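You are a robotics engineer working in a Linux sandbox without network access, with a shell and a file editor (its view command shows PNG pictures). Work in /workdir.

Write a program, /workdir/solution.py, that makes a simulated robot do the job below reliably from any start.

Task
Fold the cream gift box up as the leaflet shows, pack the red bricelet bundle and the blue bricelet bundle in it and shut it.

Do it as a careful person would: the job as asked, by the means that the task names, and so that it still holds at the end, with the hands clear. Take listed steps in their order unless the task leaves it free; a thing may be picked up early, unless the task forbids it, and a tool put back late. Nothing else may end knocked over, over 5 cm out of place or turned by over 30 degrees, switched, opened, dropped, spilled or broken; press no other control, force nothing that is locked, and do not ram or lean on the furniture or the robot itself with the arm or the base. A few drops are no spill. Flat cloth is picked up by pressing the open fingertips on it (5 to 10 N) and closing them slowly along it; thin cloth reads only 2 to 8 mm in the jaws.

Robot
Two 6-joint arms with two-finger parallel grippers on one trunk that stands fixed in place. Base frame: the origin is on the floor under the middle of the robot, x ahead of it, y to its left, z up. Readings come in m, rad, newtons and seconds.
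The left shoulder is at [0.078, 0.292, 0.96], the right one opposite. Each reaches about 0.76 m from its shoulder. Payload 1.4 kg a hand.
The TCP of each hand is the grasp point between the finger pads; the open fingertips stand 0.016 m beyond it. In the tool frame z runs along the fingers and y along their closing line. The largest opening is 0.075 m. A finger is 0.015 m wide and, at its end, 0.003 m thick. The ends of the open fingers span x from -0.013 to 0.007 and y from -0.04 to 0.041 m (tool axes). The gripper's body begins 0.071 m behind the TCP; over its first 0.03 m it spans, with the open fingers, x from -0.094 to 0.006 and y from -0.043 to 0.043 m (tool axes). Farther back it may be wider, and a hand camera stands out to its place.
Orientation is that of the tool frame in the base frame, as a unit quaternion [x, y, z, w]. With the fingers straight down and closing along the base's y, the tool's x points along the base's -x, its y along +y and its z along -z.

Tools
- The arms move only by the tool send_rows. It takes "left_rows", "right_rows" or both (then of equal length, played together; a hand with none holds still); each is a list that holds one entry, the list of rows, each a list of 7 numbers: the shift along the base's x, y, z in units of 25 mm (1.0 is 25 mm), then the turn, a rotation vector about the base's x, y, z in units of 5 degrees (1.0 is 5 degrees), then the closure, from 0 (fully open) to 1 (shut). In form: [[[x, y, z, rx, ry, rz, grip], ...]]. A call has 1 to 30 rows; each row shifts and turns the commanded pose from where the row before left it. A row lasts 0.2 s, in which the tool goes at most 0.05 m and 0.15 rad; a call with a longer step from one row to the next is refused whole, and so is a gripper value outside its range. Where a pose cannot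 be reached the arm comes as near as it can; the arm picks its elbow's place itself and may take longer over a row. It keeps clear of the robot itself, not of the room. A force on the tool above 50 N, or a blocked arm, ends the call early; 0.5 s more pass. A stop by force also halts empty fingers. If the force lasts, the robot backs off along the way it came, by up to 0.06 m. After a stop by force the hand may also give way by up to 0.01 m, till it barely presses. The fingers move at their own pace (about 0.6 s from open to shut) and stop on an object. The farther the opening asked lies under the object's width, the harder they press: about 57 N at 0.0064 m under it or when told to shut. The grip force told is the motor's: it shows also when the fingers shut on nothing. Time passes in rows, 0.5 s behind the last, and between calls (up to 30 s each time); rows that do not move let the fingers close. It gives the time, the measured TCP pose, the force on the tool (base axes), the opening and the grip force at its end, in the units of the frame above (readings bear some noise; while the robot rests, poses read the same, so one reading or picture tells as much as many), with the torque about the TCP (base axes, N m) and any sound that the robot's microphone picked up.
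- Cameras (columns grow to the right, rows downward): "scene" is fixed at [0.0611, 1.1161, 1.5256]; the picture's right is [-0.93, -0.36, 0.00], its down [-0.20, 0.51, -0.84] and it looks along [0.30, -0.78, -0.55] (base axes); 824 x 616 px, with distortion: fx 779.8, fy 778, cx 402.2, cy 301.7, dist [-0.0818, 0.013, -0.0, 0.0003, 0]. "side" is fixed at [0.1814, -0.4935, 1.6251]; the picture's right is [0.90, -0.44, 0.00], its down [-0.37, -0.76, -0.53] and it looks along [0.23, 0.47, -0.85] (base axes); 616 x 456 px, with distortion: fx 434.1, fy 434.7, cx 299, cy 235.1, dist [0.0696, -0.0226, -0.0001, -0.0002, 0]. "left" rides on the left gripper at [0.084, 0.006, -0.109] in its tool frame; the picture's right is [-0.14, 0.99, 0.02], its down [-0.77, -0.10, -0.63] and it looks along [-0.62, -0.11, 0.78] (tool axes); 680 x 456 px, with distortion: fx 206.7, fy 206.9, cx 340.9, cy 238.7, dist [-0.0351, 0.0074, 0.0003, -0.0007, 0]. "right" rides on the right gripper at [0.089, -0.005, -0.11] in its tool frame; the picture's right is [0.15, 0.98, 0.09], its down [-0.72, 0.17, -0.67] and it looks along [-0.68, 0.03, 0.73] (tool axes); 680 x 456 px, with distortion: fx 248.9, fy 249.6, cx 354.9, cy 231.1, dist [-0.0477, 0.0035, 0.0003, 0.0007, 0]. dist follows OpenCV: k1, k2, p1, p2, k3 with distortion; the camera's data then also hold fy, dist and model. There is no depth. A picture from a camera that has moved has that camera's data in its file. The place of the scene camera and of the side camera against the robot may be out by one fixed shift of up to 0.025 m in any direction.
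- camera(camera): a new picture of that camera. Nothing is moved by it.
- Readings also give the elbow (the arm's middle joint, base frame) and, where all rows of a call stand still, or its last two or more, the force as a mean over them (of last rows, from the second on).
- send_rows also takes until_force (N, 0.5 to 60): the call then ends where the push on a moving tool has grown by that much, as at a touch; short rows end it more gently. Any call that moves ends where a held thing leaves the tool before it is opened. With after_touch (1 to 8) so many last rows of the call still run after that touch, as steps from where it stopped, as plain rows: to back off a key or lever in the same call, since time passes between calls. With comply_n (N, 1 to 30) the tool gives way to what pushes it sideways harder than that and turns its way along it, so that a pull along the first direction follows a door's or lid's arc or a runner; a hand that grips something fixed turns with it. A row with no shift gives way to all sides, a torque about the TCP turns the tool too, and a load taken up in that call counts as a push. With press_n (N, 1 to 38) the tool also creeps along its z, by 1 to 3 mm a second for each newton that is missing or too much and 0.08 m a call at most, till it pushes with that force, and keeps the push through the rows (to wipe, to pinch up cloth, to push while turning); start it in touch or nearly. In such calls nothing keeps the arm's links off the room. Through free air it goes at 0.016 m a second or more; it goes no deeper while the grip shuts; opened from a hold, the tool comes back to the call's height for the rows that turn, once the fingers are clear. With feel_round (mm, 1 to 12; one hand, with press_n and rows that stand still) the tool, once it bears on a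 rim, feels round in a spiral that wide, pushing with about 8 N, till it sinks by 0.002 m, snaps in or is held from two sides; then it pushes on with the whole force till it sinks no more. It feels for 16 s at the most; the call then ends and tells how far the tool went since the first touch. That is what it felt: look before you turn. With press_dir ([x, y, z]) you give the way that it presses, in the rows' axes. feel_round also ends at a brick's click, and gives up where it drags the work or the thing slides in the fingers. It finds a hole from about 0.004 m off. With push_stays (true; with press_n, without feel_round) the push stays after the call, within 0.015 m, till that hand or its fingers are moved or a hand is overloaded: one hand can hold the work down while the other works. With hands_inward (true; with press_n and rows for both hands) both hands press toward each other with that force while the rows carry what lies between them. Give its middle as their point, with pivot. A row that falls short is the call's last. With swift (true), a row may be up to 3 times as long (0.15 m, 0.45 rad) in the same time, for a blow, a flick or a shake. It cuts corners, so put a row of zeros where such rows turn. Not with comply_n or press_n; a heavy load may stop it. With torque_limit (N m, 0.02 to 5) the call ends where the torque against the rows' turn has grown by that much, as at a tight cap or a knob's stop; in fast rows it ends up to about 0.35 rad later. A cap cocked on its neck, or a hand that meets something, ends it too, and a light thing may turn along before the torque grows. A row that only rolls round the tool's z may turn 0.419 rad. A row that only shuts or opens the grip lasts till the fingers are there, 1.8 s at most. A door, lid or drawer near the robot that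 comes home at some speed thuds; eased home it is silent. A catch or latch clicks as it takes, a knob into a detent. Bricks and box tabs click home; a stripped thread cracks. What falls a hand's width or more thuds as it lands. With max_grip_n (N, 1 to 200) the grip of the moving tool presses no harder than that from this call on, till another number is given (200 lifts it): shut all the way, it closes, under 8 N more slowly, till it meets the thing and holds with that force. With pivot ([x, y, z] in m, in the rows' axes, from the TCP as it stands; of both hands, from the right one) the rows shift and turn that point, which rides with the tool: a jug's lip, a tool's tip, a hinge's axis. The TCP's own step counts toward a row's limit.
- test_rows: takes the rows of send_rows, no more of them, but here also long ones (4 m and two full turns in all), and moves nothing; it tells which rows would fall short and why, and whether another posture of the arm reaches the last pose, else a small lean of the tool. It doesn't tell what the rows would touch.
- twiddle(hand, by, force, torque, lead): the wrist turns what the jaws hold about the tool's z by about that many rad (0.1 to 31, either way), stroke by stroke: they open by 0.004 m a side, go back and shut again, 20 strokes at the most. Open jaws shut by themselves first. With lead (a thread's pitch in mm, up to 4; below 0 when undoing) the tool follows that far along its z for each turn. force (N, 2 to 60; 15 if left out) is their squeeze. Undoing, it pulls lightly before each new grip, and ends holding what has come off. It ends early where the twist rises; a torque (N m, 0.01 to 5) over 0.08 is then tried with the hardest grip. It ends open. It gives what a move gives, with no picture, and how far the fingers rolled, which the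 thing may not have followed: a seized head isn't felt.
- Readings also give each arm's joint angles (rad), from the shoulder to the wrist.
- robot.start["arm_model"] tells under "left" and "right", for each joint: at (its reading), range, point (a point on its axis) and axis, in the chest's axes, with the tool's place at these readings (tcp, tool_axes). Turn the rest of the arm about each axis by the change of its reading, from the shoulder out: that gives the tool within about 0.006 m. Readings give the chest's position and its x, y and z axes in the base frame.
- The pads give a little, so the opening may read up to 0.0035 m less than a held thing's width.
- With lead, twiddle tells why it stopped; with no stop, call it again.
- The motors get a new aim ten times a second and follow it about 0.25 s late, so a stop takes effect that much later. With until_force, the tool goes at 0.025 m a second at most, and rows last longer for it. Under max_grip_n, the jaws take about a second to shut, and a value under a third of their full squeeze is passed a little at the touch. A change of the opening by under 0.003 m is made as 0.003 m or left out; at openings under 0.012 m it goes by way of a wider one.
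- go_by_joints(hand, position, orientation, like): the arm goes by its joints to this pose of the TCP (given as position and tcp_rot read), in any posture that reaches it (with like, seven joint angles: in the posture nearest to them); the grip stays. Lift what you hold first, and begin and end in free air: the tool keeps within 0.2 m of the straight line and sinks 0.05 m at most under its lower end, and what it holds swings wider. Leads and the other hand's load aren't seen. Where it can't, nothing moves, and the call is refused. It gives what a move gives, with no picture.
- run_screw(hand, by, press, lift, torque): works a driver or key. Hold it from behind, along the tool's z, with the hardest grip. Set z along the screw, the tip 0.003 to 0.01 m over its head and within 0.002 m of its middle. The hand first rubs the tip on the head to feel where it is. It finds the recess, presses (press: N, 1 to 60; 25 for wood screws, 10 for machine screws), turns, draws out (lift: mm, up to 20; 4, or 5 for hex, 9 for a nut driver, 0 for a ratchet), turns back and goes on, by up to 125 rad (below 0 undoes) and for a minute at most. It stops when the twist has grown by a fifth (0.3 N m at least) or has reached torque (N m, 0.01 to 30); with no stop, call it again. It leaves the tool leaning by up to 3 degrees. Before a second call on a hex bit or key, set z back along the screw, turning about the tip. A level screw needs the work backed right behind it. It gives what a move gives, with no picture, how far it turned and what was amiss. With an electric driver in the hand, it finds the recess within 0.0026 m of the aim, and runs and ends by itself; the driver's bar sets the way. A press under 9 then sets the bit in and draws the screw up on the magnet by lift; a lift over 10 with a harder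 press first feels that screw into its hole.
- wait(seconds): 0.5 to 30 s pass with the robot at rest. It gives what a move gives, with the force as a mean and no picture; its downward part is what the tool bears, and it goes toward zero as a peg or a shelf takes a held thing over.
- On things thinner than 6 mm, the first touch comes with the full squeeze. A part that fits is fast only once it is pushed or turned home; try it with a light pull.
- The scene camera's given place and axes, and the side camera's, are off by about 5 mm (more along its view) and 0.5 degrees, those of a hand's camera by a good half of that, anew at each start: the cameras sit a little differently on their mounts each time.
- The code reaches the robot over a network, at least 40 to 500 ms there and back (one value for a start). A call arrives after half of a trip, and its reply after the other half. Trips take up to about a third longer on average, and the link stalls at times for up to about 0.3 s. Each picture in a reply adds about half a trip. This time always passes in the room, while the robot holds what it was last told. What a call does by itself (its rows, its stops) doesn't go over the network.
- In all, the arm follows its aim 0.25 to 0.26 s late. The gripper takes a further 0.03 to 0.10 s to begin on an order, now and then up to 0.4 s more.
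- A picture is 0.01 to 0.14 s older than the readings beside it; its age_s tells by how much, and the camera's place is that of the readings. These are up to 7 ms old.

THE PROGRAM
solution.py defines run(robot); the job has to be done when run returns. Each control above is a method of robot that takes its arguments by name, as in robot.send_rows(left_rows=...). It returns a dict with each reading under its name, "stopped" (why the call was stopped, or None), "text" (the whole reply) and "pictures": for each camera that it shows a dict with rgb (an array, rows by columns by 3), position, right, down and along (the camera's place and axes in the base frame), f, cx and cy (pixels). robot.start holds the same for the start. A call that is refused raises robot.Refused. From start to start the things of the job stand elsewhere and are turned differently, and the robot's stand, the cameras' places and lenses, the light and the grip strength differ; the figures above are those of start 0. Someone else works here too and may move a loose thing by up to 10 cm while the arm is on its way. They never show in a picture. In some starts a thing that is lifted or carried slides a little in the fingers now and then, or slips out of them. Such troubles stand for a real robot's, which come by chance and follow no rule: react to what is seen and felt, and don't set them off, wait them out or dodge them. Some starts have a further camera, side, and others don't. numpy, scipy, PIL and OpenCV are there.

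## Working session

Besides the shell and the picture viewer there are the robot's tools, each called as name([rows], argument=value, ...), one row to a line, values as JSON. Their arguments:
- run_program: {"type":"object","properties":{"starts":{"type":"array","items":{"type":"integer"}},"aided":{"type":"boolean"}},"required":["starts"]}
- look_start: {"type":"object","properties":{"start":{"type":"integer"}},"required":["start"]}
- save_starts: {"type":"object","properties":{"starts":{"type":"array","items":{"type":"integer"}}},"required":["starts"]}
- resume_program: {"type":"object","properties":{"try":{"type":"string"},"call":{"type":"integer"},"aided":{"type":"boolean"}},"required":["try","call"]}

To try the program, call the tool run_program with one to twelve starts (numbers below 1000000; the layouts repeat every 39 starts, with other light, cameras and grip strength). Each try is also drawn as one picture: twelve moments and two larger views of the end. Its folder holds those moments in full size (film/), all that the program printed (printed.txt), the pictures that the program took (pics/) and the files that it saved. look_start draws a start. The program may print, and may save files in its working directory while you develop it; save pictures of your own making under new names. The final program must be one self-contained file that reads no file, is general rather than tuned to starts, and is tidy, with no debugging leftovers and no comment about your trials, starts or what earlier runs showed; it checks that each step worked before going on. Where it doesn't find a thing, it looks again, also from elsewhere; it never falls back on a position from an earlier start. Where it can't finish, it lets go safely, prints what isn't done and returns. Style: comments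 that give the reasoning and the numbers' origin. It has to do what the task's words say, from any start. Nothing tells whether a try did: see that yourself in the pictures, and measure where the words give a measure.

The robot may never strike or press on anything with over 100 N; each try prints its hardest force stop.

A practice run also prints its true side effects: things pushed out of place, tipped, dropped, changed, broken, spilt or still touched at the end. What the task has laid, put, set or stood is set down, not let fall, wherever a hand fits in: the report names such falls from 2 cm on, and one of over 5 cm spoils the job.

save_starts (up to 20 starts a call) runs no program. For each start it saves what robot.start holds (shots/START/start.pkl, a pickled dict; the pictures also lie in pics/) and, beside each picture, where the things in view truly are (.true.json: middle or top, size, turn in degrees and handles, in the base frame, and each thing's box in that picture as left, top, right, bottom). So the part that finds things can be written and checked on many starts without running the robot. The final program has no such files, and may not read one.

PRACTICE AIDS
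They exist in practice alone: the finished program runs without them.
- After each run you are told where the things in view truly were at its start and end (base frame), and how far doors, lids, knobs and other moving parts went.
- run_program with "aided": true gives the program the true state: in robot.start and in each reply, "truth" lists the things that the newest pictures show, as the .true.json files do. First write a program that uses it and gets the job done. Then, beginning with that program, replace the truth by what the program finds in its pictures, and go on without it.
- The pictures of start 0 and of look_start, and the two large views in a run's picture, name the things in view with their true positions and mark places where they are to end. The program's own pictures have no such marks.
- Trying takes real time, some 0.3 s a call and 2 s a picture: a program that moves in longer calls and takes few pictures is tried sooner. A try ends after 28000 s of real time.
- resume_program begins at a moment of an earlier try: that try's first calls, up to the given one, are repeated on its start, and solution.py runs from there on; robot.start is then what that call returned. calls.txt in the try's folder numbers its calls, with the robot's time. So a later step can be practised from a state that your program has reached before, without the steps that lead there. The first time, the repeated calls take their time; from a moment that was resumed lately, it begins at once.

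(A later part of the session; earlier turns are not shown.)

```bash
cd /workdir && ls && wc -l src/*.py && cat dev/x2.py && cat mk.sh
```

```text
__pycache__
dev
mk.sh
pics
runs
shots
solution.py
src
src_101
src_102
start0
tmp
    97 src/a_head.py
   339 src/b_arm.py
   187 src/c_box.py
   348 src/d_see.py
   140 src/e_table.py
   148 src/f_bench.py
   544 src/g_fold.py
   453 src/h_job.py
  2256 total
import copy
USE_TRUTH=False; RESUME='103_start18'; LAST=99; TRIES=1; SNAP={'held':['left']}
TR=open('trace.txt','w'); SEEN={}; LOOKS=[]; J=None
_print=print
def print(*a,**k):
    _print(*a,**k)
    if 'file' not in k: _print('  >>',*a,file=TR,flush=True)
def ints(v): return ','.join(str(int(round(x))) for x in np.ravel(v))
def tname(k):
    if isinstance(k,tuple): return ('left ' if k[1]*J.box.way<0 else 'right ')+{'wall':'side','wing':'lid wing'}.get(k[0],k[0])
    return {'front':'front wall','rim':'wall top','inner':'inner wall','back':'back wall','flap':'lid flap'}.get(k,k)
def short(k): return (('n' if k[1]<0 else 'f')+{'wall':'W','wing':'G','front ear':'FE','back ear':'BE'}[k[0]]) if isinstance(k,tuple) else k
def tfolds(): return {k:SPY.T[tname(k)]['now'] for k in J.box.folds if tname(k) in SPY.T}
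def mine(p): return J.g[0]+yawed(J.g[1])@(np.array(p)-J.g[2])
def tpose():
    b=SPY.T['box']; return mine([*b['centre'][:2],J.g[2][2]]),J.box.yaw+wrapped(b['yaw']+J.g[1]-J.box.yaw,180)
def NOTE(tag,*vals):
    t=f'#{SPY.n} {tag} '+' '.join(ints(v) if np.ndim(v) else v if isinstance(v,str) else f'{v:.3g}' for v in vals)
    if SPY.T and J.g:
        f={k:v for k,v in tfolds().items() if abs(v-SEEN.get(k,0))>2}; SEEN.update(f); c,y=tpose()
        t+=' | '+' '.join(f'{short(k)}={v:.0f}' for k,v in f.items())+f" | d{ints(J.box.from_base(c)[:2]*1000)},{y-J.box.yaw:.0f}"+(f" t{SPY.T['box']['tilt']}" if SPY.T['box']['tilt'] else '')
    if tag!='look': t+=' | '+' '.join(ints(h.tip*1000) for h in J.hands)
    print(t,file=TR,flush=True)
    if tag in SNAP: [cv2.imwrite(f'snap_{tag}{SPY.n}_{c}.png',SPY.r.camera(camera=c)['pictures'][c]['rgb'][...,::-1]) for c in SNAP[tag]]
class DevJob(Job):
    def look(s,*creases):
        b=s.box; rec=dict(n=SPY.n,centre=b.centre,yaw=b.yaw,folds=dict(b.folds),creases=creases); q=0; V=None
        try: V=Job.look(s,*creases); q=s.clarity
        except Setback:
            if not(USE_TRUTH and SPY.T): raise
        finally:
            LOOKS.append(rec); ks=dict.fromkeys(k for c in creases for k in c)
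            NOTE('look',f'q{q:.2f}',[*b.centre[:2]*1000,b.yaw],*[f'{short(k)}~{b.folds[k]:.0f}' for k in ks])
            if SPY.T: rec.update(tf=tfolds(),tp=tpose())
        if USE_TRUTH and SPY.T:
            b.folds.update(tfolds()); c,y=tpose()
            if norm(c-b.centre)>.005 or abs(y-b.yaw)>2: b.centre,b.yaw=c,y
        return V
    def survey(s):
        if RESUME:
            robot=SPY; fs=[pickle.load(open(f'/workdir/runs/{RESUME}/{f}','rb')) for f in os.listdir(f'/workdir/runs/{RESUME}') if f.startswith('state')]
            d=min(fs,key=lambda d:abs(d['time']-robot.start['time'])); SPY.n=d['n']; s.first=d['index']; SPY.T={**d['T'],**SPY.T} if SPY.T else {}
            restore(s,d); return True
        s.first=0; s.g=None; Job.survey(s); b=s.box
        if SPY.T:
            t=SPY.T['box']; v=np.subtract(SPY.T['lid']['centre'],t['centre']); s.g=(b.centre.copy(),wrapped(b.yaw-heading(v)+90,180),np.array([*t['centre'][:2],t['foot_top_z'][0]]))
            NOTE('survey',b.pattern.size*1000,np.array(t['size'][:2])*1000,*[min(([*(mine(t['centre'])-x.centre)[:2]*1000,wrapped(t['yaw']+J.g[1]-heading(x.along),180)] for t in SPY.B),key=norm) for x in s.bundles.values()])
        return True
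    def list_steps(s):
        S=Job.list_steps(s); F=S[0].act.func.__self__
        for x in S[:s.first]:
            for c in x.creases[:1]: F.felt[list(c)[0]]=F.felt[list(c)[-1]]=1
        return [x._replace(done=lambda:True) if i<s.first else x for i,x in enumerate(S)]
    def do_step(s,P,i,again):
        if i>=LAST or again>=TRIES: raise SystemExit(f'STOP at {i}')
        if not again:
            pickle.dump(dict(snapshot(s),time=s.rig.reply['time'],n=SPY.n,index=i,T=SPY.T),open(f'state{i}.pkl','wb'))
            print(f'== {i} {P.steps[i].name} #{SPY.n}',file=TR)
        return Job.do_step(s,P,i,again)
def main(robot):
    global J
    J=DevJob(robot); J.g=None
    try: u=J.work(); J.stand_back(); SEEN.clear(); NOTE('end'); print('UNDONE',u[0]) if u else print('ALL DONE')
    except SystemExit as e: print(e)
    finally: pickle.dump(LOOKS,open('looks.pkl','wb'))
cat src/[a-y]_*.py dev/wrap.py dev/$1.py > solution.py && python3 tmp/lint.py
```

```bash
cd /workdir && cat src/g_fold.py
```

```text
# --------------------------------------------------------------------------------------
# The folds. All places and directions here are in the frame of the box.
# --------------------------------------------------------------------------------------

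X, Y = AHEAD, LEFT
SPRING_BACK = 0.58        # let go, a crease keeps this much of the angle at which it was held
EARS = ("front ear", "back ear")
END = {TRAY: -Y, LID: Y}  # each hand leans toward its own end, away from the other hand


def at(x, y, z=0.0):
    return np.array([x, y, z])


def holding(role, lean=41, inward=8):
    """The gripper's body, which stands out opposite the camera, turns away from the other hand."""
    return stance(-END[role] * 0.3 - X, END[role] * lean - X * inward)


def astride(lean):
    """The jaws open along y, and the wrist leans along y by this angle."""
    return tipped(Y * lean) @ stance(-X, -X * 6)


def scooping(out, side, lean):
    """The flat pad of the outer finger faces a panel's edge, undercutting it by 8 degrees.

    The pad's lower corner goes first, so that the finger cannot ride up over the edge.
    """
    return from_rotvec(np.radians(0.3 * lean) * np.cross(out, side)) @ tipped(out * 8) @ stance(side, side * lean)


class Crease(NamedTuple):
    """A crease seen along its line; angles count from the flat panel upward."""
    hinge: np.ndarray
    out: np.ndarray

    def ray(self, angle):
        return self.out * cos(angle) + UP * sin(angle)

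    def at(self, radius, angle):
        return self.hinge + radius * self.ray(angle)

    def radius(self, point):
        return np.hypot((point - self.hinge) @ UP, (point - self.hinge) @ self.out)

    def angle(self, point):
        return 90 - heading([(point - self.hinge) @ UP, (point - self.hinge) @ self.out])


class PanelJob(NamedTuple):
    """A panel, and how the hands stand to fold it."""
    name: object
    role: int              # the hand that folds it
    crease: Crease
    height: float          # from the crease to the panel's edge
    start: np.ndarray      # where that hand's finger comes down beside the panel
    axes: np.ndarray
    held: np.ndarray       # where the other hand holds the blank down
    holding: np.ndarray


class Folds:
    """The hands' moves for each fold.

    A fresh crease gives at about 0.25 N m, which is 5 N at a wall's edge, and is soft after
    that. As it springs back, a wall that is to stand upright has to be bent to 155 degrees or
    more, and held there for two seconds. Each move leaves the folds that it expects in the
    model of the box, for the next look to check.
    """

    def __init__(self, bench):
        self.rig, self.box, self.hands = bench.rig, bench.box, bench.hands
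        self.width, self.depth, self.height = self.box.pattern.size
        self.lid_start = self.depth / 2 + self.height
        self.lid_length = self.depth - 0.01
        self.lid_end = self.lid_start + self.lid_length
        self.flap = self.height - 0.009
        self.front = Crease(at(-0.008, -self.depth / 2, CARD / 2), -Y)
        self.back = Crease(at(-0.008, self.depth / 2), Y)
        self.lid_hinge = Crease(self.back.at(self.height, 90), Y)
        self.rim = at(-0.008, (RIM - self.depth) / 2, self.height)
        self.felt = dict.fromkeys(self.box.folds, 0)  # how often each crease was felt to go all the way
        self.slips = 0                                # how often a finger has lost a panel's edge

    def together(self, ways, **options):
        self.rig.move({own.hand: map(own.to_base, way) for own, way in ways.items()}, **options)

    def approach(self, goals):
        """Bring the hands over all walls to these waypoints."""
        self.rig.deploy({own.hand: own.to_base(goal._replace(over=goal.over or HIGH))
                         for own, goal in goals.items()})

    @staticmethod
    def above(place, axes):
        """The shut fingers, ready to press on a place."""
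        return To(place + UP * 0.015, axes, 0.0, finger=NONE)

    @staticmethod
    def hold(hand, place, force):
        hand.move(To(place - UP * 0.002), To(push=-UP * force), speed=0.03)

    def withdraw(self):
        """Take the push off gently where the tips have got to, and go straight up."""
        self.together({hand: [To(hand.tip, push=NONE, rows=7),
                              To(level(hand.tip) + UP * max(HIGH, hand.tip[2]))] for hand in self.hands})

    @staticmethod
    def check_pinch(hand, thickness=CARD):
        """The pads give by a millimetre or so; card that is held askew reads thicker."""
        if not 0.25 * thickness < hand.opening < thickness + 0.003:
            raise Setback(f"the jaws closed to {hand.opening * 1000:.1f} mm")

    @staticmethod
    def touch_down(worker, crease):
        """Set the finger on the table. Gives the crease at the table's height as it was felt."""
        worker.move(To(level(worker.aim) - UP * 0.004, rows=5), To(push=-UP * 4.5, rows=3))
        NOTE("down")
        if worker.tip[2] > BUNDLE_HEIGHT / 2:
            raise Setback("something lies under the finger")
        return Crease(level(crease.hinge) + UP * worker.tip[2], crease.out)

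    def scoop(self, job, force, goal):
        """Raise a wall that lies low: push on its edge toward the crease with this force, and rise."""
        worker, holder = self.hands
        crease, height = self.touch_down(worker, job.crease), job.height
        out, held, start = crease.out, -UP * 26, level(worker.aim) + UP * 0.008
        # A push that misses the holding finger would spin the blank round it.
        toward = level(holder.aim - worker.tip)
        aside = toward / -(toward @ out) + out
        # With less than 4 N on the table, the joints' friction may float the finger over the edge.
        self.together({worker: [To(crease.at(height - 0.002, 0), push=(aside - out) * 3 - UP * 4.5, rows=8),
                                To(push=(aside - out) * 8 - UP * 4, rows=9)],
                       holder: [To(rows=8), To(push=held - (aside - out) * 4, rows=9)]})
        # The push grows with the crease's load. The edge is lost if the blank gives way, so the
        # holding finger answers all of it but the 4 N that the table's friction takes.
        angle, lift, push = 0.0, -2.0, 8.0
        for _ in range(24):
            if angle < goal:
                push = min(push + (force - 8) / 5, force)
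                self.together({worker: [To(crease.at(height - 0.002, angle + 5), rows=2,
                                           push=crease.ray(angle + 90) * lift + (aside - crease.ray(angle)) * push)],
                               holder: [To(push=held - (aside - out) * (push - 4), rows=2)]}, patience=0)
                before, angle = angle, crease.angle(worker.tip)
                lift += 0.8 if angle - before < 4 else 0.0
        NOTE("scoop", crease.radius(worker.tip) / height, crease.angle(worker.tip), before, lift)
        if not goal <= angle < 100 or crease.radius(worker.tip) > 1.15 * height:
            self.together({worker: [To(start + UP * HIGH, push=NONE, rows=8)], holder: [To(push=held, rows=2)]})
            self.slips += 1
            raise Setback("the finger has lost the panel's edge")
        self.together({worker: [To(worker.tip, push=NONE, rows=8), To(level(start) + UP * worker.tip[2]), To(start)],
                       holder: [To(push=held, rows=8)]})

    @staticmethod
    def crank(worker, crease, radius, goal, stride, steady=None):
        """Push a panel round to an angle, always square to where the finger has got to.

        A further push is either `steady`, or drags the finger along the panel to its radius.
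        """
        force, angle = 3.0, crease.angle(worker.tip)
        for _ in range(20):
            if angle >= goal:
                return
            drag = crease.ray(angle) * np.clip(500 * (radius - crease.radius(worker.tip)), -4, 4)
            worker.move(To(crease.at(radius, angle + stride), rows=3,
                           push=crease.ray(angle + 100) * force + (drag if steady is None else steady)))
            before, angle = angle, crease.angle(worker.tip)
            if angle - before < 0.4 * stride:
                force = min(force + 1.5, 14)

    def fold_over(self, job, crease, goal, moment=0.0):
        """Bend a raised panel till the finger is at `goal`, then press it on down with this moment."""
        worker, holder = self.hands[job.role], self.hands[1 - job.role]
        radius = job.height - 0.014
        self.crank(worker, crease, radius, goal, 15 if moment else 8)
        lever = crease.radius(worker.tip)
        if moment:
            force = moment * (1 + 0.2 * self.felt[job.name]) / min(lever, radius)
            worker.move(To(crease.at(radius, 164), push=crease.ray(254) * min(force, 30)))
        worker.move(To(rows=12))
        NOTE("pressed", crease.angle(worker.tip), lever / job.height)
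        # With the panel under it, the finger stays at least 10 degrees over the floor.
        if goal <= crease.angle(worker.tip) < min(goal + 45, 175) and lever < 1.2 * job.height:
            self.felt[job.name] += 1
            self.box.folds[job.name] = SPRING_BACK * crease.angle(worker.tip)
        self.together({worker: [To(worker.tip, push=NONE)]
                       + [To(crease.at(radius, angle)) for angle in span(goal - 10, 70, 25)]
                       + [To(crease.at(job.height + 0.015, 75))],
                       holder: [To(push=-UP * 14, rows=5)]}, speed=0.05)
        self.withdraw()

    def wall_job(self, side):
        """The hands stand one behind the other, so their wrists lean apart and away from each other."""
        crease = Crease(at(side * self.width / 2, -0.012), side * X)
        return PanelJob(("wall", side), TRAY, crease, self.height, crease.at(self.height + 0.015, 0),
                        scooping(side * X, -Y, 24), at(-side * (self.width / 2 - 0.035), 0.02),
                        holding(LID, inward=8 if side == FAR else -4))

    def side_wall(self, job):
        worker, holder = self.hands
        crease, height = job.crease, job.height
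        raised = min(self.box.folds[job.name], 40)
        # The outer finger goes before the wall's edge, while the inner one spans the wall.
        start = job.start - crease.out * height * (1 - cos(raised)) + UP * 0.012
        self.approach({worker: To(start, job.axes, height + (0.01 if raised < 12 else 0.02), finger=crease.out),
                       holder: self.above(job.held, job.holding)})
        self.hold(holder, job.held, 26)
        if raised < 12:
            # At first only the very tip meets the edge, and holds half of its push sideways: enough
            # to leave the edge 3 mm off the table. There it meets the flat pad, which cannot slip.
            # Pads that have slipped need a harder push; with the hardest, the blank itself may.
            self.scoop(job, (16, 19, 22)[self.slips % 3], 27)
            self.scoop(job, 11, 42)
        worker.move(To(jaws=height + 0.02))
        crease = self.touch_down(worker, crease)
        # The edge now stands off the table and meets the pad 16 mm up; it rolls on the pad
        # till the fingertip lies against the wall.
        lower, first = 0.016 * crease.ray(82), max(raised, 20)
        self.together({worker: [To(crease.at(height, first) - lower + crease.out * 0.017, push=NONE, rows=3),
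                                To(crease.at(height, first) - lower, push=-crease.out * 6, rows=6)]
                       + [To(crease.at(height, angle) - lower, rows=1,
                             jaws=np.interp(angle, [first, 70], [height + 0.02, 0.04]),
                             push=crease.ray(angle + 90) * 4 - crease.ray(angle) * 6 * cos(angle))
                          for angle in span(first + 2, 82, 5)],
                       holder: [To(rows=3), To(push=crease.out * 4 - UP * 26, rows=6)]})
        # From 135 degrees on the ears lie on the blank and have to be bent back, which they stay
        # by some 42 degrees: hence the large moment.
        self.fold_over(job, crease, 135, 0.75)
        self.box.folds.update({(ear, job.name[1]): -42 for ear in EARS})

    def wing_job(self, side):
        """The fingers widen away from the camera: at the near wing they turn that side off the lid."""
        crease = Crease(at(side * (self.width / 2 - 0.0044), self.lid_end - 0.038), side * X)
        return PanelJob(("wing", side), LID, crease, self.flap, crease.at(self.flap - 0.01, 0) + Y * 0.036,
                        yawed(30 if side == NEAR else 0) @ astride(45), at(0, self.lid_end - 0.085), holding(TRAY))

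    def flap_job(self):
        crease = Crease(at(self.rim[0], self.lid_end), Y)
        return PanelJob("flap", LID, crease, self.flap, crease.at(self.flap + 0.018, 0), astride(45),
                        at(0, self.lid_start + 0.06), astride(-28))

    def reach_under(self, job):
        """Tilt the box by its front wall, so that the lid's hand gets a finger under this panel."""
        holder, worker = self.hands
        grip, tilt = self.rim - UP * 0.03, np.interp(self.box.lid_angle, [0, 10], [7, 3])
        self.approach({holder: To(grip + UP * 0.05, astride(0), 0.045, over=0.1, finger=NONE),
                       worker: To(job.start + UP * 0.008, job.axes, WIDE, finger=Y)})
        tilted = self.front.hinge + tipped(-Y * tilt) @ (grip - self.front.hinge)
        holder.move(To(grip), To(jaws=0.0, rows=4), To(tilted, astride(-tilt), rows=4), speed=0.06)
        NOTE("tilt", holder.opening * 1000)
        slid = Y * (holder.tip - tilted)[1]
        worker.move(To(job.start + slid + at(0, -0.036, 0.006), push=-Y), speed=0.05)
        holder.move(To(grip + slid, astride(0), push=-UP * 10, rows=6))
        NOTE("under")
        self.box.centre = self.box.to_base(Y * (holder.tip - grip)[1])

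    def lid_panel(self, job, *bend):
        """A wing or the flap is too short to be scooped: the lid is pressed down with a finger under it."""
        holder, worker = self.hands
        self.reach_under(job)
        holder.move(To(jaws=0.03, push=NONE, rows=5))
        self.approach({holder: To(job.held + UP * 0.035, job.holding, 0.0)})
        crease = self.touch_down(worker, job.crease)
        self.hold(holder, job.held, 22)
        NOTE("held")
        self.fold_over(job, crease, *bend)

    def ear_pose(self, side, end, angle, radius=None):
        """Tip and axes that pinch an ear from above when it is turned in by this angle."""
        along = end * Y * cos(angle) - side * X * sin(angle)
        corner = at(side * self.width / 2, end * (self.depth / 2 - CARD), self.height - 0.0195)
        # At a far ear the fingers' wider side faces the corner, where it would jam.
        return corner + along * (radius or (0.047 if side == FAR else 0.04)), stance(side * along)

    def ear_holder(self):
        return at(0, self.lid_start + 0.08), holding(LID, 26)

    def ear(self, side, end):
        worker, holder = self.hands
        name = "back ear" if end > 0 else "front ear", side
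< truncated lines 281-285 >
...pose(side, end, first)[1]
        self.approach({worker: To(around + UP * 0.04, axes, 0.07 if now < 20 else 0.045, finger=NONE),
                       holder: self.above(*self.ear_holder())})
        self.hold(holder, self.ear_holder()[0], 18)
        worker.move(To(around), To(*self.ear_pose(side, end, first, 0.033), 0.025, rows=5),
                    To(*self.ear_pose(side, end, first), rows=2), To(jaws=0.0, rows=3), speed=0.06)
        self.check_pinch(worker)
        worker.move(*(To(*self.ear_pose(side, end, angle), twist=0.07 * side * end, rows=1)
                      for angle in span(first, 165, 7)), To(rows=10))
        NOTE("twist")
        self.check_pinch(worker)
        self.felt[name] += 1
        self.box.folds[name] = SPRING_BACK * 160
        worker.move(*(To(*self.ear_pose(side, end, angle), twist=0.0, rows=1) for angle in span(165, 98, 7)),
                    To(jaws=0.02, rows=3))
        self.withdraw()

    def front_grips(self):
        """Where the lid's hand lifts the near wall, and where it then holds the floor.

        That is 56 mm clear of the back ears, unless the other hand needs the room.
        """
        return ((at(-self.width / 2, 0.01, self.height - 0.02), stance(Y, Y * 15)),
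                (at(0, max(self.depth / 2 - 0.056, 0.114 - self.depth / 2)), stance(Y, Y * 37)))

    def bend_front(self):
        """Raise front and inner wall as one, and bend the inner wall over the ears.

        This long panel would buckle if it were scooped, so the box is tilted to get under it.
        """
        worker, holder = self.hands
        front, length = self.front, 2 * self.height + 0.005
        (wall, pinching), floor = self.front_grips()
        self.approach({holder: To(wall + UP * 0.04, pinching, 0.045, finger=NONE),
                       worker: To(front.at(length + 0.025, 0) + UP * 0.008, astride(-45), 0.034, finger=-Y)})
        holder.move(To(wall), To(jaws=0.0, rows=4), To(wall + UP * 0.02, tipped(Y * 3) @ pinching, rows=4),
                    speed=0.06)
        NOTE("tilt", holder.opening * 1000)
        worker.move(To(front.at(length - 0.016, 0) + UP * 0.005), speed=0.05)
        holder.move(To(wall + UP * 0.008), To(jaws=0.03, rows=4), To(wall + UP * 0.055), speed=0.06)
        self.approach({holder: self.above(*floor)})
        self.hold(holder, floor[0], 22)
        worker.move(*(To(front.at(length - 0.02, angle), astride(np.interp(angle, [30, 88], [-45, -5])),
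                         push=front.ray(angle + 90) * 3, rows=1) for angle in span(8, 88, 4)))
        NOTE("up")
        top = Crease(front.at(self.height, 90), -Y)
        self.crank(worker, top, 0.036, 188, 15, Y * 3)
        worker.move(To(rows=8))
        NOTE("over")
        self.felt["rim"] += top.angle(worker.tip) > 165
        worker.move(To(worker.tip, push=NONE),
                    *(To(top.at(0.034, angle) - Y * 0.0002 * (200 - angle)) for angle in span(200, 100, 20)),
                    To(top.at(0.058, 20)))
        self.box.folds.update(front=SPRING_BACK * 88, rim=SPRING_BACK * 88)
        self.withdraw()

    def align_with_front(self, hand):
        """Jaws that have shut on the doubled front wall have drawn it exactly between them."""
        self.check_pinch(hand, RIM + CARD)
        self.box.centre = self.box.to_base(Y * (hand.tip - self.rim)[1])

    def press_rim(self, hand, force):
        """The rim is narrow: the finger is set firmly on it before the push makes it skid outward."""
        self.approach({hand: self.above(self.rim, astride(-35))})
        hand.move(To(self.rim + UP * 0.006), To(rows=1), speed=0.03)
        self.hold(hand, self.rim + level(self.rim - hand.tip) + at(0, 0.001, -0.003), force)

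    def lock_front(self):
        """Take front and inner wall between the jaws, squeeze them together, press the tabs home."""
        worker, holder = self.hands
        front, radius = self.front, self.height - 0.011
        floor = self.front_grips()[1]
        self.approach({holder: self.above(*floor),
                       worker: To(front.at(self.height + 0.01, 10), astride(-48), WIDE, over=0.11, finger=-Y)})
        self.hold(holder, floor[0], 22)
        # The outer finger raises the front wall while the inner one reaches over the inner wall.
        worker.move(*(To(front.at(radius, angle), push=front.ray(angle + 90) * min(3, angle / 25), rows=1)
                      for angle in span(12, 84, 6)))
        NOTE("up")
        # The inner fingertip has to pass over that wall's edge and come down on its face: a pad
        # that squeezed the edge would fold the rim up instead of the wall down.
        worker.move(To(front.at(radius, 88), astride(-62), push=Y * 3, rows=5), To(jaws=0.8 * self.height, rows=5),
                    To(rows=3), max_grip_n=20)
        NOTE("shut", worker.opening * 1000)
        worker.move(To(axes=astride(-40), push=Y * 3 - UP * 2, rows=5), To(axes=astride(0), push=Y * 2 - UP * 4, rows=9))
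        NOTE("over", worker.opening * 1000)
        force = 3
        for height, jaws in ((0.55 * self.height, 0.7 * self.height), (0.017, 0.55 * self.height)):
            place = front.at(height, 90) - Y * CARD
            worker.move(To(place, jaws=jaws, push=Y * 2 - UP * force, rows=5))
            while worker.tip[2] > height + 0.002 and force < 22:
                force += 3
                worker.move(To(push=Y * 2 - UP * force))
            NOTE("sink", force, worker.opening * 1000)
            if worker.tip[2] > height + 0.007:
                raise Setback("the inner wall does not go down")
        # The tabs scrape over the floor; rocking the wall outward lifts them on to their slots.
        push = Y * 2 - UP * 3
        for rock in (5, 8, 11):
            worker.move(To(place, astride(0), 0.014, push, rows=6, finger=-Y), To(rows=2))
            NOTE("tuck", worker.opening * 1000)
            if worker.opening > 0.03:
                raise Setback("the inner wall does not come in")
            worker.move(To(level(self.rim) + UP * worker.tip[2], jaws=0.0, push=-UP * 4, rows=2, finger=NONE),
                        To(rows=4), To(axes=astride(-rock), push=NONE, rows=4), To(rows=2), max_grip_n=200)
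            worker.move(To(axes=astride(2), rows=4))
            NOTE("rock", worker.opening * 1000)
            if worker.opening < RIM + CARD:
                break
            worker.move(To(jaws=0.024, push=push, rows=5))
        else:
            raise Setback("the tabs stick on the floor")
        self.align_with_front(worker)
        # A light squeeze keeps the tabs over their slots, while the pad drags the inner wall down.
        worker.move(To(rows=5), max_grip_n=14)
        for force in (14, 22, 28, 33):
            if self.rig.clicks < 2 and worker.tip[2] > CARD:
                worker.move(To(level(worker.aim) + UP * worker.tip[2], push=-UP * force), To(rows=2))
                NOTE("slip", force)
        worker.move(To(level(worker.aim) + UP * worker.tip[2], push=-UP * 3, rows=6))
        worker.move(To(jaws=WIDE, push=NONE, rows=8), max_grip_n=200)
        NOTE("open")
        # Slippery pads only bring the tabs to their slots; a press on the rim does the rest.
        if self.rig.clicks < 2:
            self.press_rim(worker, 14)
            NOTE("rim")
        kept = 1 if self.rig.clicks >= 2 else SPRING_BACK
        self.box.folds.update(front=kept * 90, rim=kept * 80, inner=kept * 100)
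        self.withdraw()

    def bend_back(self):
        """Raise the back wall by pulling the lid up by its flap, and lay it down again.

        The pull keeps the lid straight, so that it is the crease at the floor that gives.
        """
        holder, worker = self.hands
        back = self.back
        self.reach_under(self.flap_job())

        def flap(angle):
            return back.at(self.height + self.lid_length, angle) + back.ray(45) * (self.flap - 0.022)

        worker.move(To(flap(12), jaws=0.0, push=NONE, rows=6), To(rows=2))
        NOTE("pinch", worker.opening * 1000)
        self.check_pinch(worker)
        for first, last in ((14, 92), (90, 4)):
            angles, sense = span(first, last, 3), np.sign(last - first)
            self.together({
                worker: [To(flap(a), push=back.ray(a) * 4 + back.ray(a + 90) * sense, rows=1) for a in angles],
                holder: [To(push=-UP * 10 - Y * 3 * cos(a), rows=1) for a in angles]})
            NOTE("arc")
            self.check_pinch(worker)
            self.felt["back"] += back.angle(worker.tip) > 75
        self.box.folds.update(back=8, flap=18)
        worker.move(To(flap(1), push=-UP * 2, rows=2), To(rows=8), To(jaws=0.03, push=NONE, rows=4),
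                    To(flap(1) + back.ray(45) * 0.05))
        holder.move(To(jaws=0.03, push=NONE, rows=5))
        self.withdraw()

    def lift_lid(self):
        """Lift the lid by the foot of its flap and let it down slowly.

        Its crease's friction then keeps it at some 12 degrees, so that a finger gets under it.
        """
        back, length = self.back, self.height + self.lid_length
        self.hands[LID].move(
            To(back.at(length, 3), push=-Y * 2.5),
            *(To(back.at(length, angle), push=back.ray(angle + 90) * 0.5 - back.ray(angle) * 2.5, rows=1)
              for angle in np.r_[span(5, 50, 2), span(50, 14, 2)]), speed=0.05)
        NOTE("lowered")
        self.hands[LID].move(To(back.at(length + 0.015, 13), push=NONE, rows=6), To(back.at(length + 0.03, 1)), speed=0.05)
        NOTE("left")

    def raise_lid(self):
        """Hold the box down by its rim, and swing back wall and lid up and over with a finger."""
        front_hand, back_hand = self.hands
        back, hinge, radius = self.back, self.lid_hinge, self.lid_length - 0.042
        grip, lying = self.rim - UP * 0.015, self.box.lid_angle < 45
        self.approach({back_hand: To(back.at(self.height + self.lid_length + 0.045, 2), astride(45), 0.0, finger=NONE)})
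        if lying:
            self.approach({front_hand: To(grip + UP * 0.035, astride(0), 0.03, over=0.1, finger=NONE)})
            front_hand.move(To(grip), To(jaws=0.0, rows=4), To(rows=1), speed=0.06)
            self.align_with_front(front_hand)
            front_hand.move(To(jaws=0.03, rows=4))
        self.press_rim(front_hand, 10)
        NOTE("held", (front_hand.tip - self.rim) * 1000)
        if lying:
            self.lift_lid()
        back_hand.move(To(back.at(self.height + radius + 0.022, 2), push=-Y),
                       *(To(back.at(self.height + radius + np.interp(angle, [0, 50], [0.02, 0]), angle),
                            push=back.ray(angle + 90), rows=1) for angle in span(2, 89, 3)))
        NOTE("up")
        back_hand.move(*(To(hinge.at(radius, angle), astride(np.interp(angle, [90, 135], [45, 55])),
                            push=hinge.ray(angle + 90) * 1.5, rows=1) for angle in span(93, 144, 3)))
        NOTE("lid")

    def tuck_flap(self):
        """Take the raised lid's corner between the fingers, and lead the flap in behind the front wall."""
        front_hand, back_hand = self.hands
        hinge = self.lid_hinge

        def on_flap(angle, outside, depth=0.5 * self.flap):
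            return hinge.at(self.lid_length + outside, angle) + hinge.ray(angle + 90) * depth

        # One finger goes before the flap and the other on the lid, which frees the other hand
        # to back the box up.
        front_hand.move(To(front_hand.tip, push=NONE, rows=5), To(front_hand.tip + UP * 0.018),
                        To(self.rim + at(0, -0.05, 0.025)), To(on_flap(145, 0.08, -0.005), finger=-Y),
                        To(on_flap(145, 0.06, -0.005), astride(5), 1.3 * self.flap),
                        To(on_flap(145, 0.035, 0.01)), To(on_flap(148, 0.035)))
        NOTE("straddle")
        stop = self.back.at(self.height - 0.018, 90) + Y * 0.005
        back_hand.move(To(back_hand.aim + hinge.ray(45) * 0.03, push=NONE),
                       To(stop + at(0, 0.03, 0.05), astride(25)), To(stop + Y * 0.025), To(stop, push=-Y * 2))
        front_hand.move(To(on_flap(149, 0.005), push=-hinge.ray(149)), speed=0.03)
        # The flap has to stand at about 107 degrees: at 95 it lands on the rim, and past 120 it
        # loses its spring. With the give of both arms, the finger then reads 13 mm under the lid.
        angle, force = 149.0, 1.0
        for _ in range(45):
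            if front_hand.tip[2] > self.height + CARD + 0.008:
                self.together({front_hand: [To(on_flap(angle, -0.012), astride(154 - angle), rows=2,
                                               push=hinge.ray(angle + 90) - hinge.ray(angle) * force)],
                               back_hand: [To(push=-Y * max(2, 0.85 * force), rows=2)]})
                under = (on_flap(angle, 0) + Y * (back_hand.tip - stop)[1] - front_hand.tip) @ hinge.ray(angle)
                NOTE("bend", angle, force, under * 1000)
                if not -0.015 < under < 0.035:
                    raise Setback("the lid's end is not at the finger")
                force = np.clip(force + np.clip(150 * (0.0135 - under), -0.6, 0.8), 0, 13)
                angle += 2 if under > 0.012 or force == 13 else 0
        NOTE("in")
        # The hand rolls upright, so that the inner finger takes the lid further down while the
        # outer one lets go of the flap. That one comes down on the rim when the lid is level.
        push = -UP * 4
        front_hand.move(To(push=push + Y * force, rows=2))
        front_hand.move(To(front_hand.aim - Y * 0.004, astride(-3), 1.3 * self.flap + 0.004, push + Y * 2, rows=6))
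        NOTE("roll")
        self.together({front_hand: [To(self.rim + at(0, WIDE, CARD), astride(2), WIDE, push / 2, rows=6, finger=Y)],
                       back_hand: [To(push=NONE, rows=6), To(stop + Y * 0.03, rows=5)]})
        NOTE("free")

    def shut(self):
        """Swing the lid over, tuck its flap in and press it down; a lid that is nearly shut is only pressed."""
        front_hand, back_hand = self.hands
        if self.box.lid_angle < 163:
            self.raise_lid()
            self.tuck_flap()
        else:
            self.approach({front_hand: To(self.rim + at(0, WIDE, 0.04), astride(2), WIDE, over=0.12, finger=Y)})
            front_hand.move(To(self.rim + at(0, WIDE, CARD)), speed=0.03)
        # Nothing stops the lid from sinking into the box, so it is pressed no harder than needed.
        for force in span(3, 12, 1):
            if front_hand.tip[2] > self.height + CARD / 2:
                front_hand.move(To(push=-UP * force))
        front_hand.move(To(rows=10))
        NOTE("pressed")
        # Should the lid spring open, it slides past a finger that rises this high.
        self.approach({back_hand: To(at(0, self.lid_start + 0.09, 0.13), astride(10))})
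        front_hand.move(To(front_hand.tip, push=NONE, rows=4), To(front_hand.tip + UP * (self.lid_length + 0.02)))
        NOTE("left")
        self.box.folds.update(back=90, lid=90, flap=90)
```

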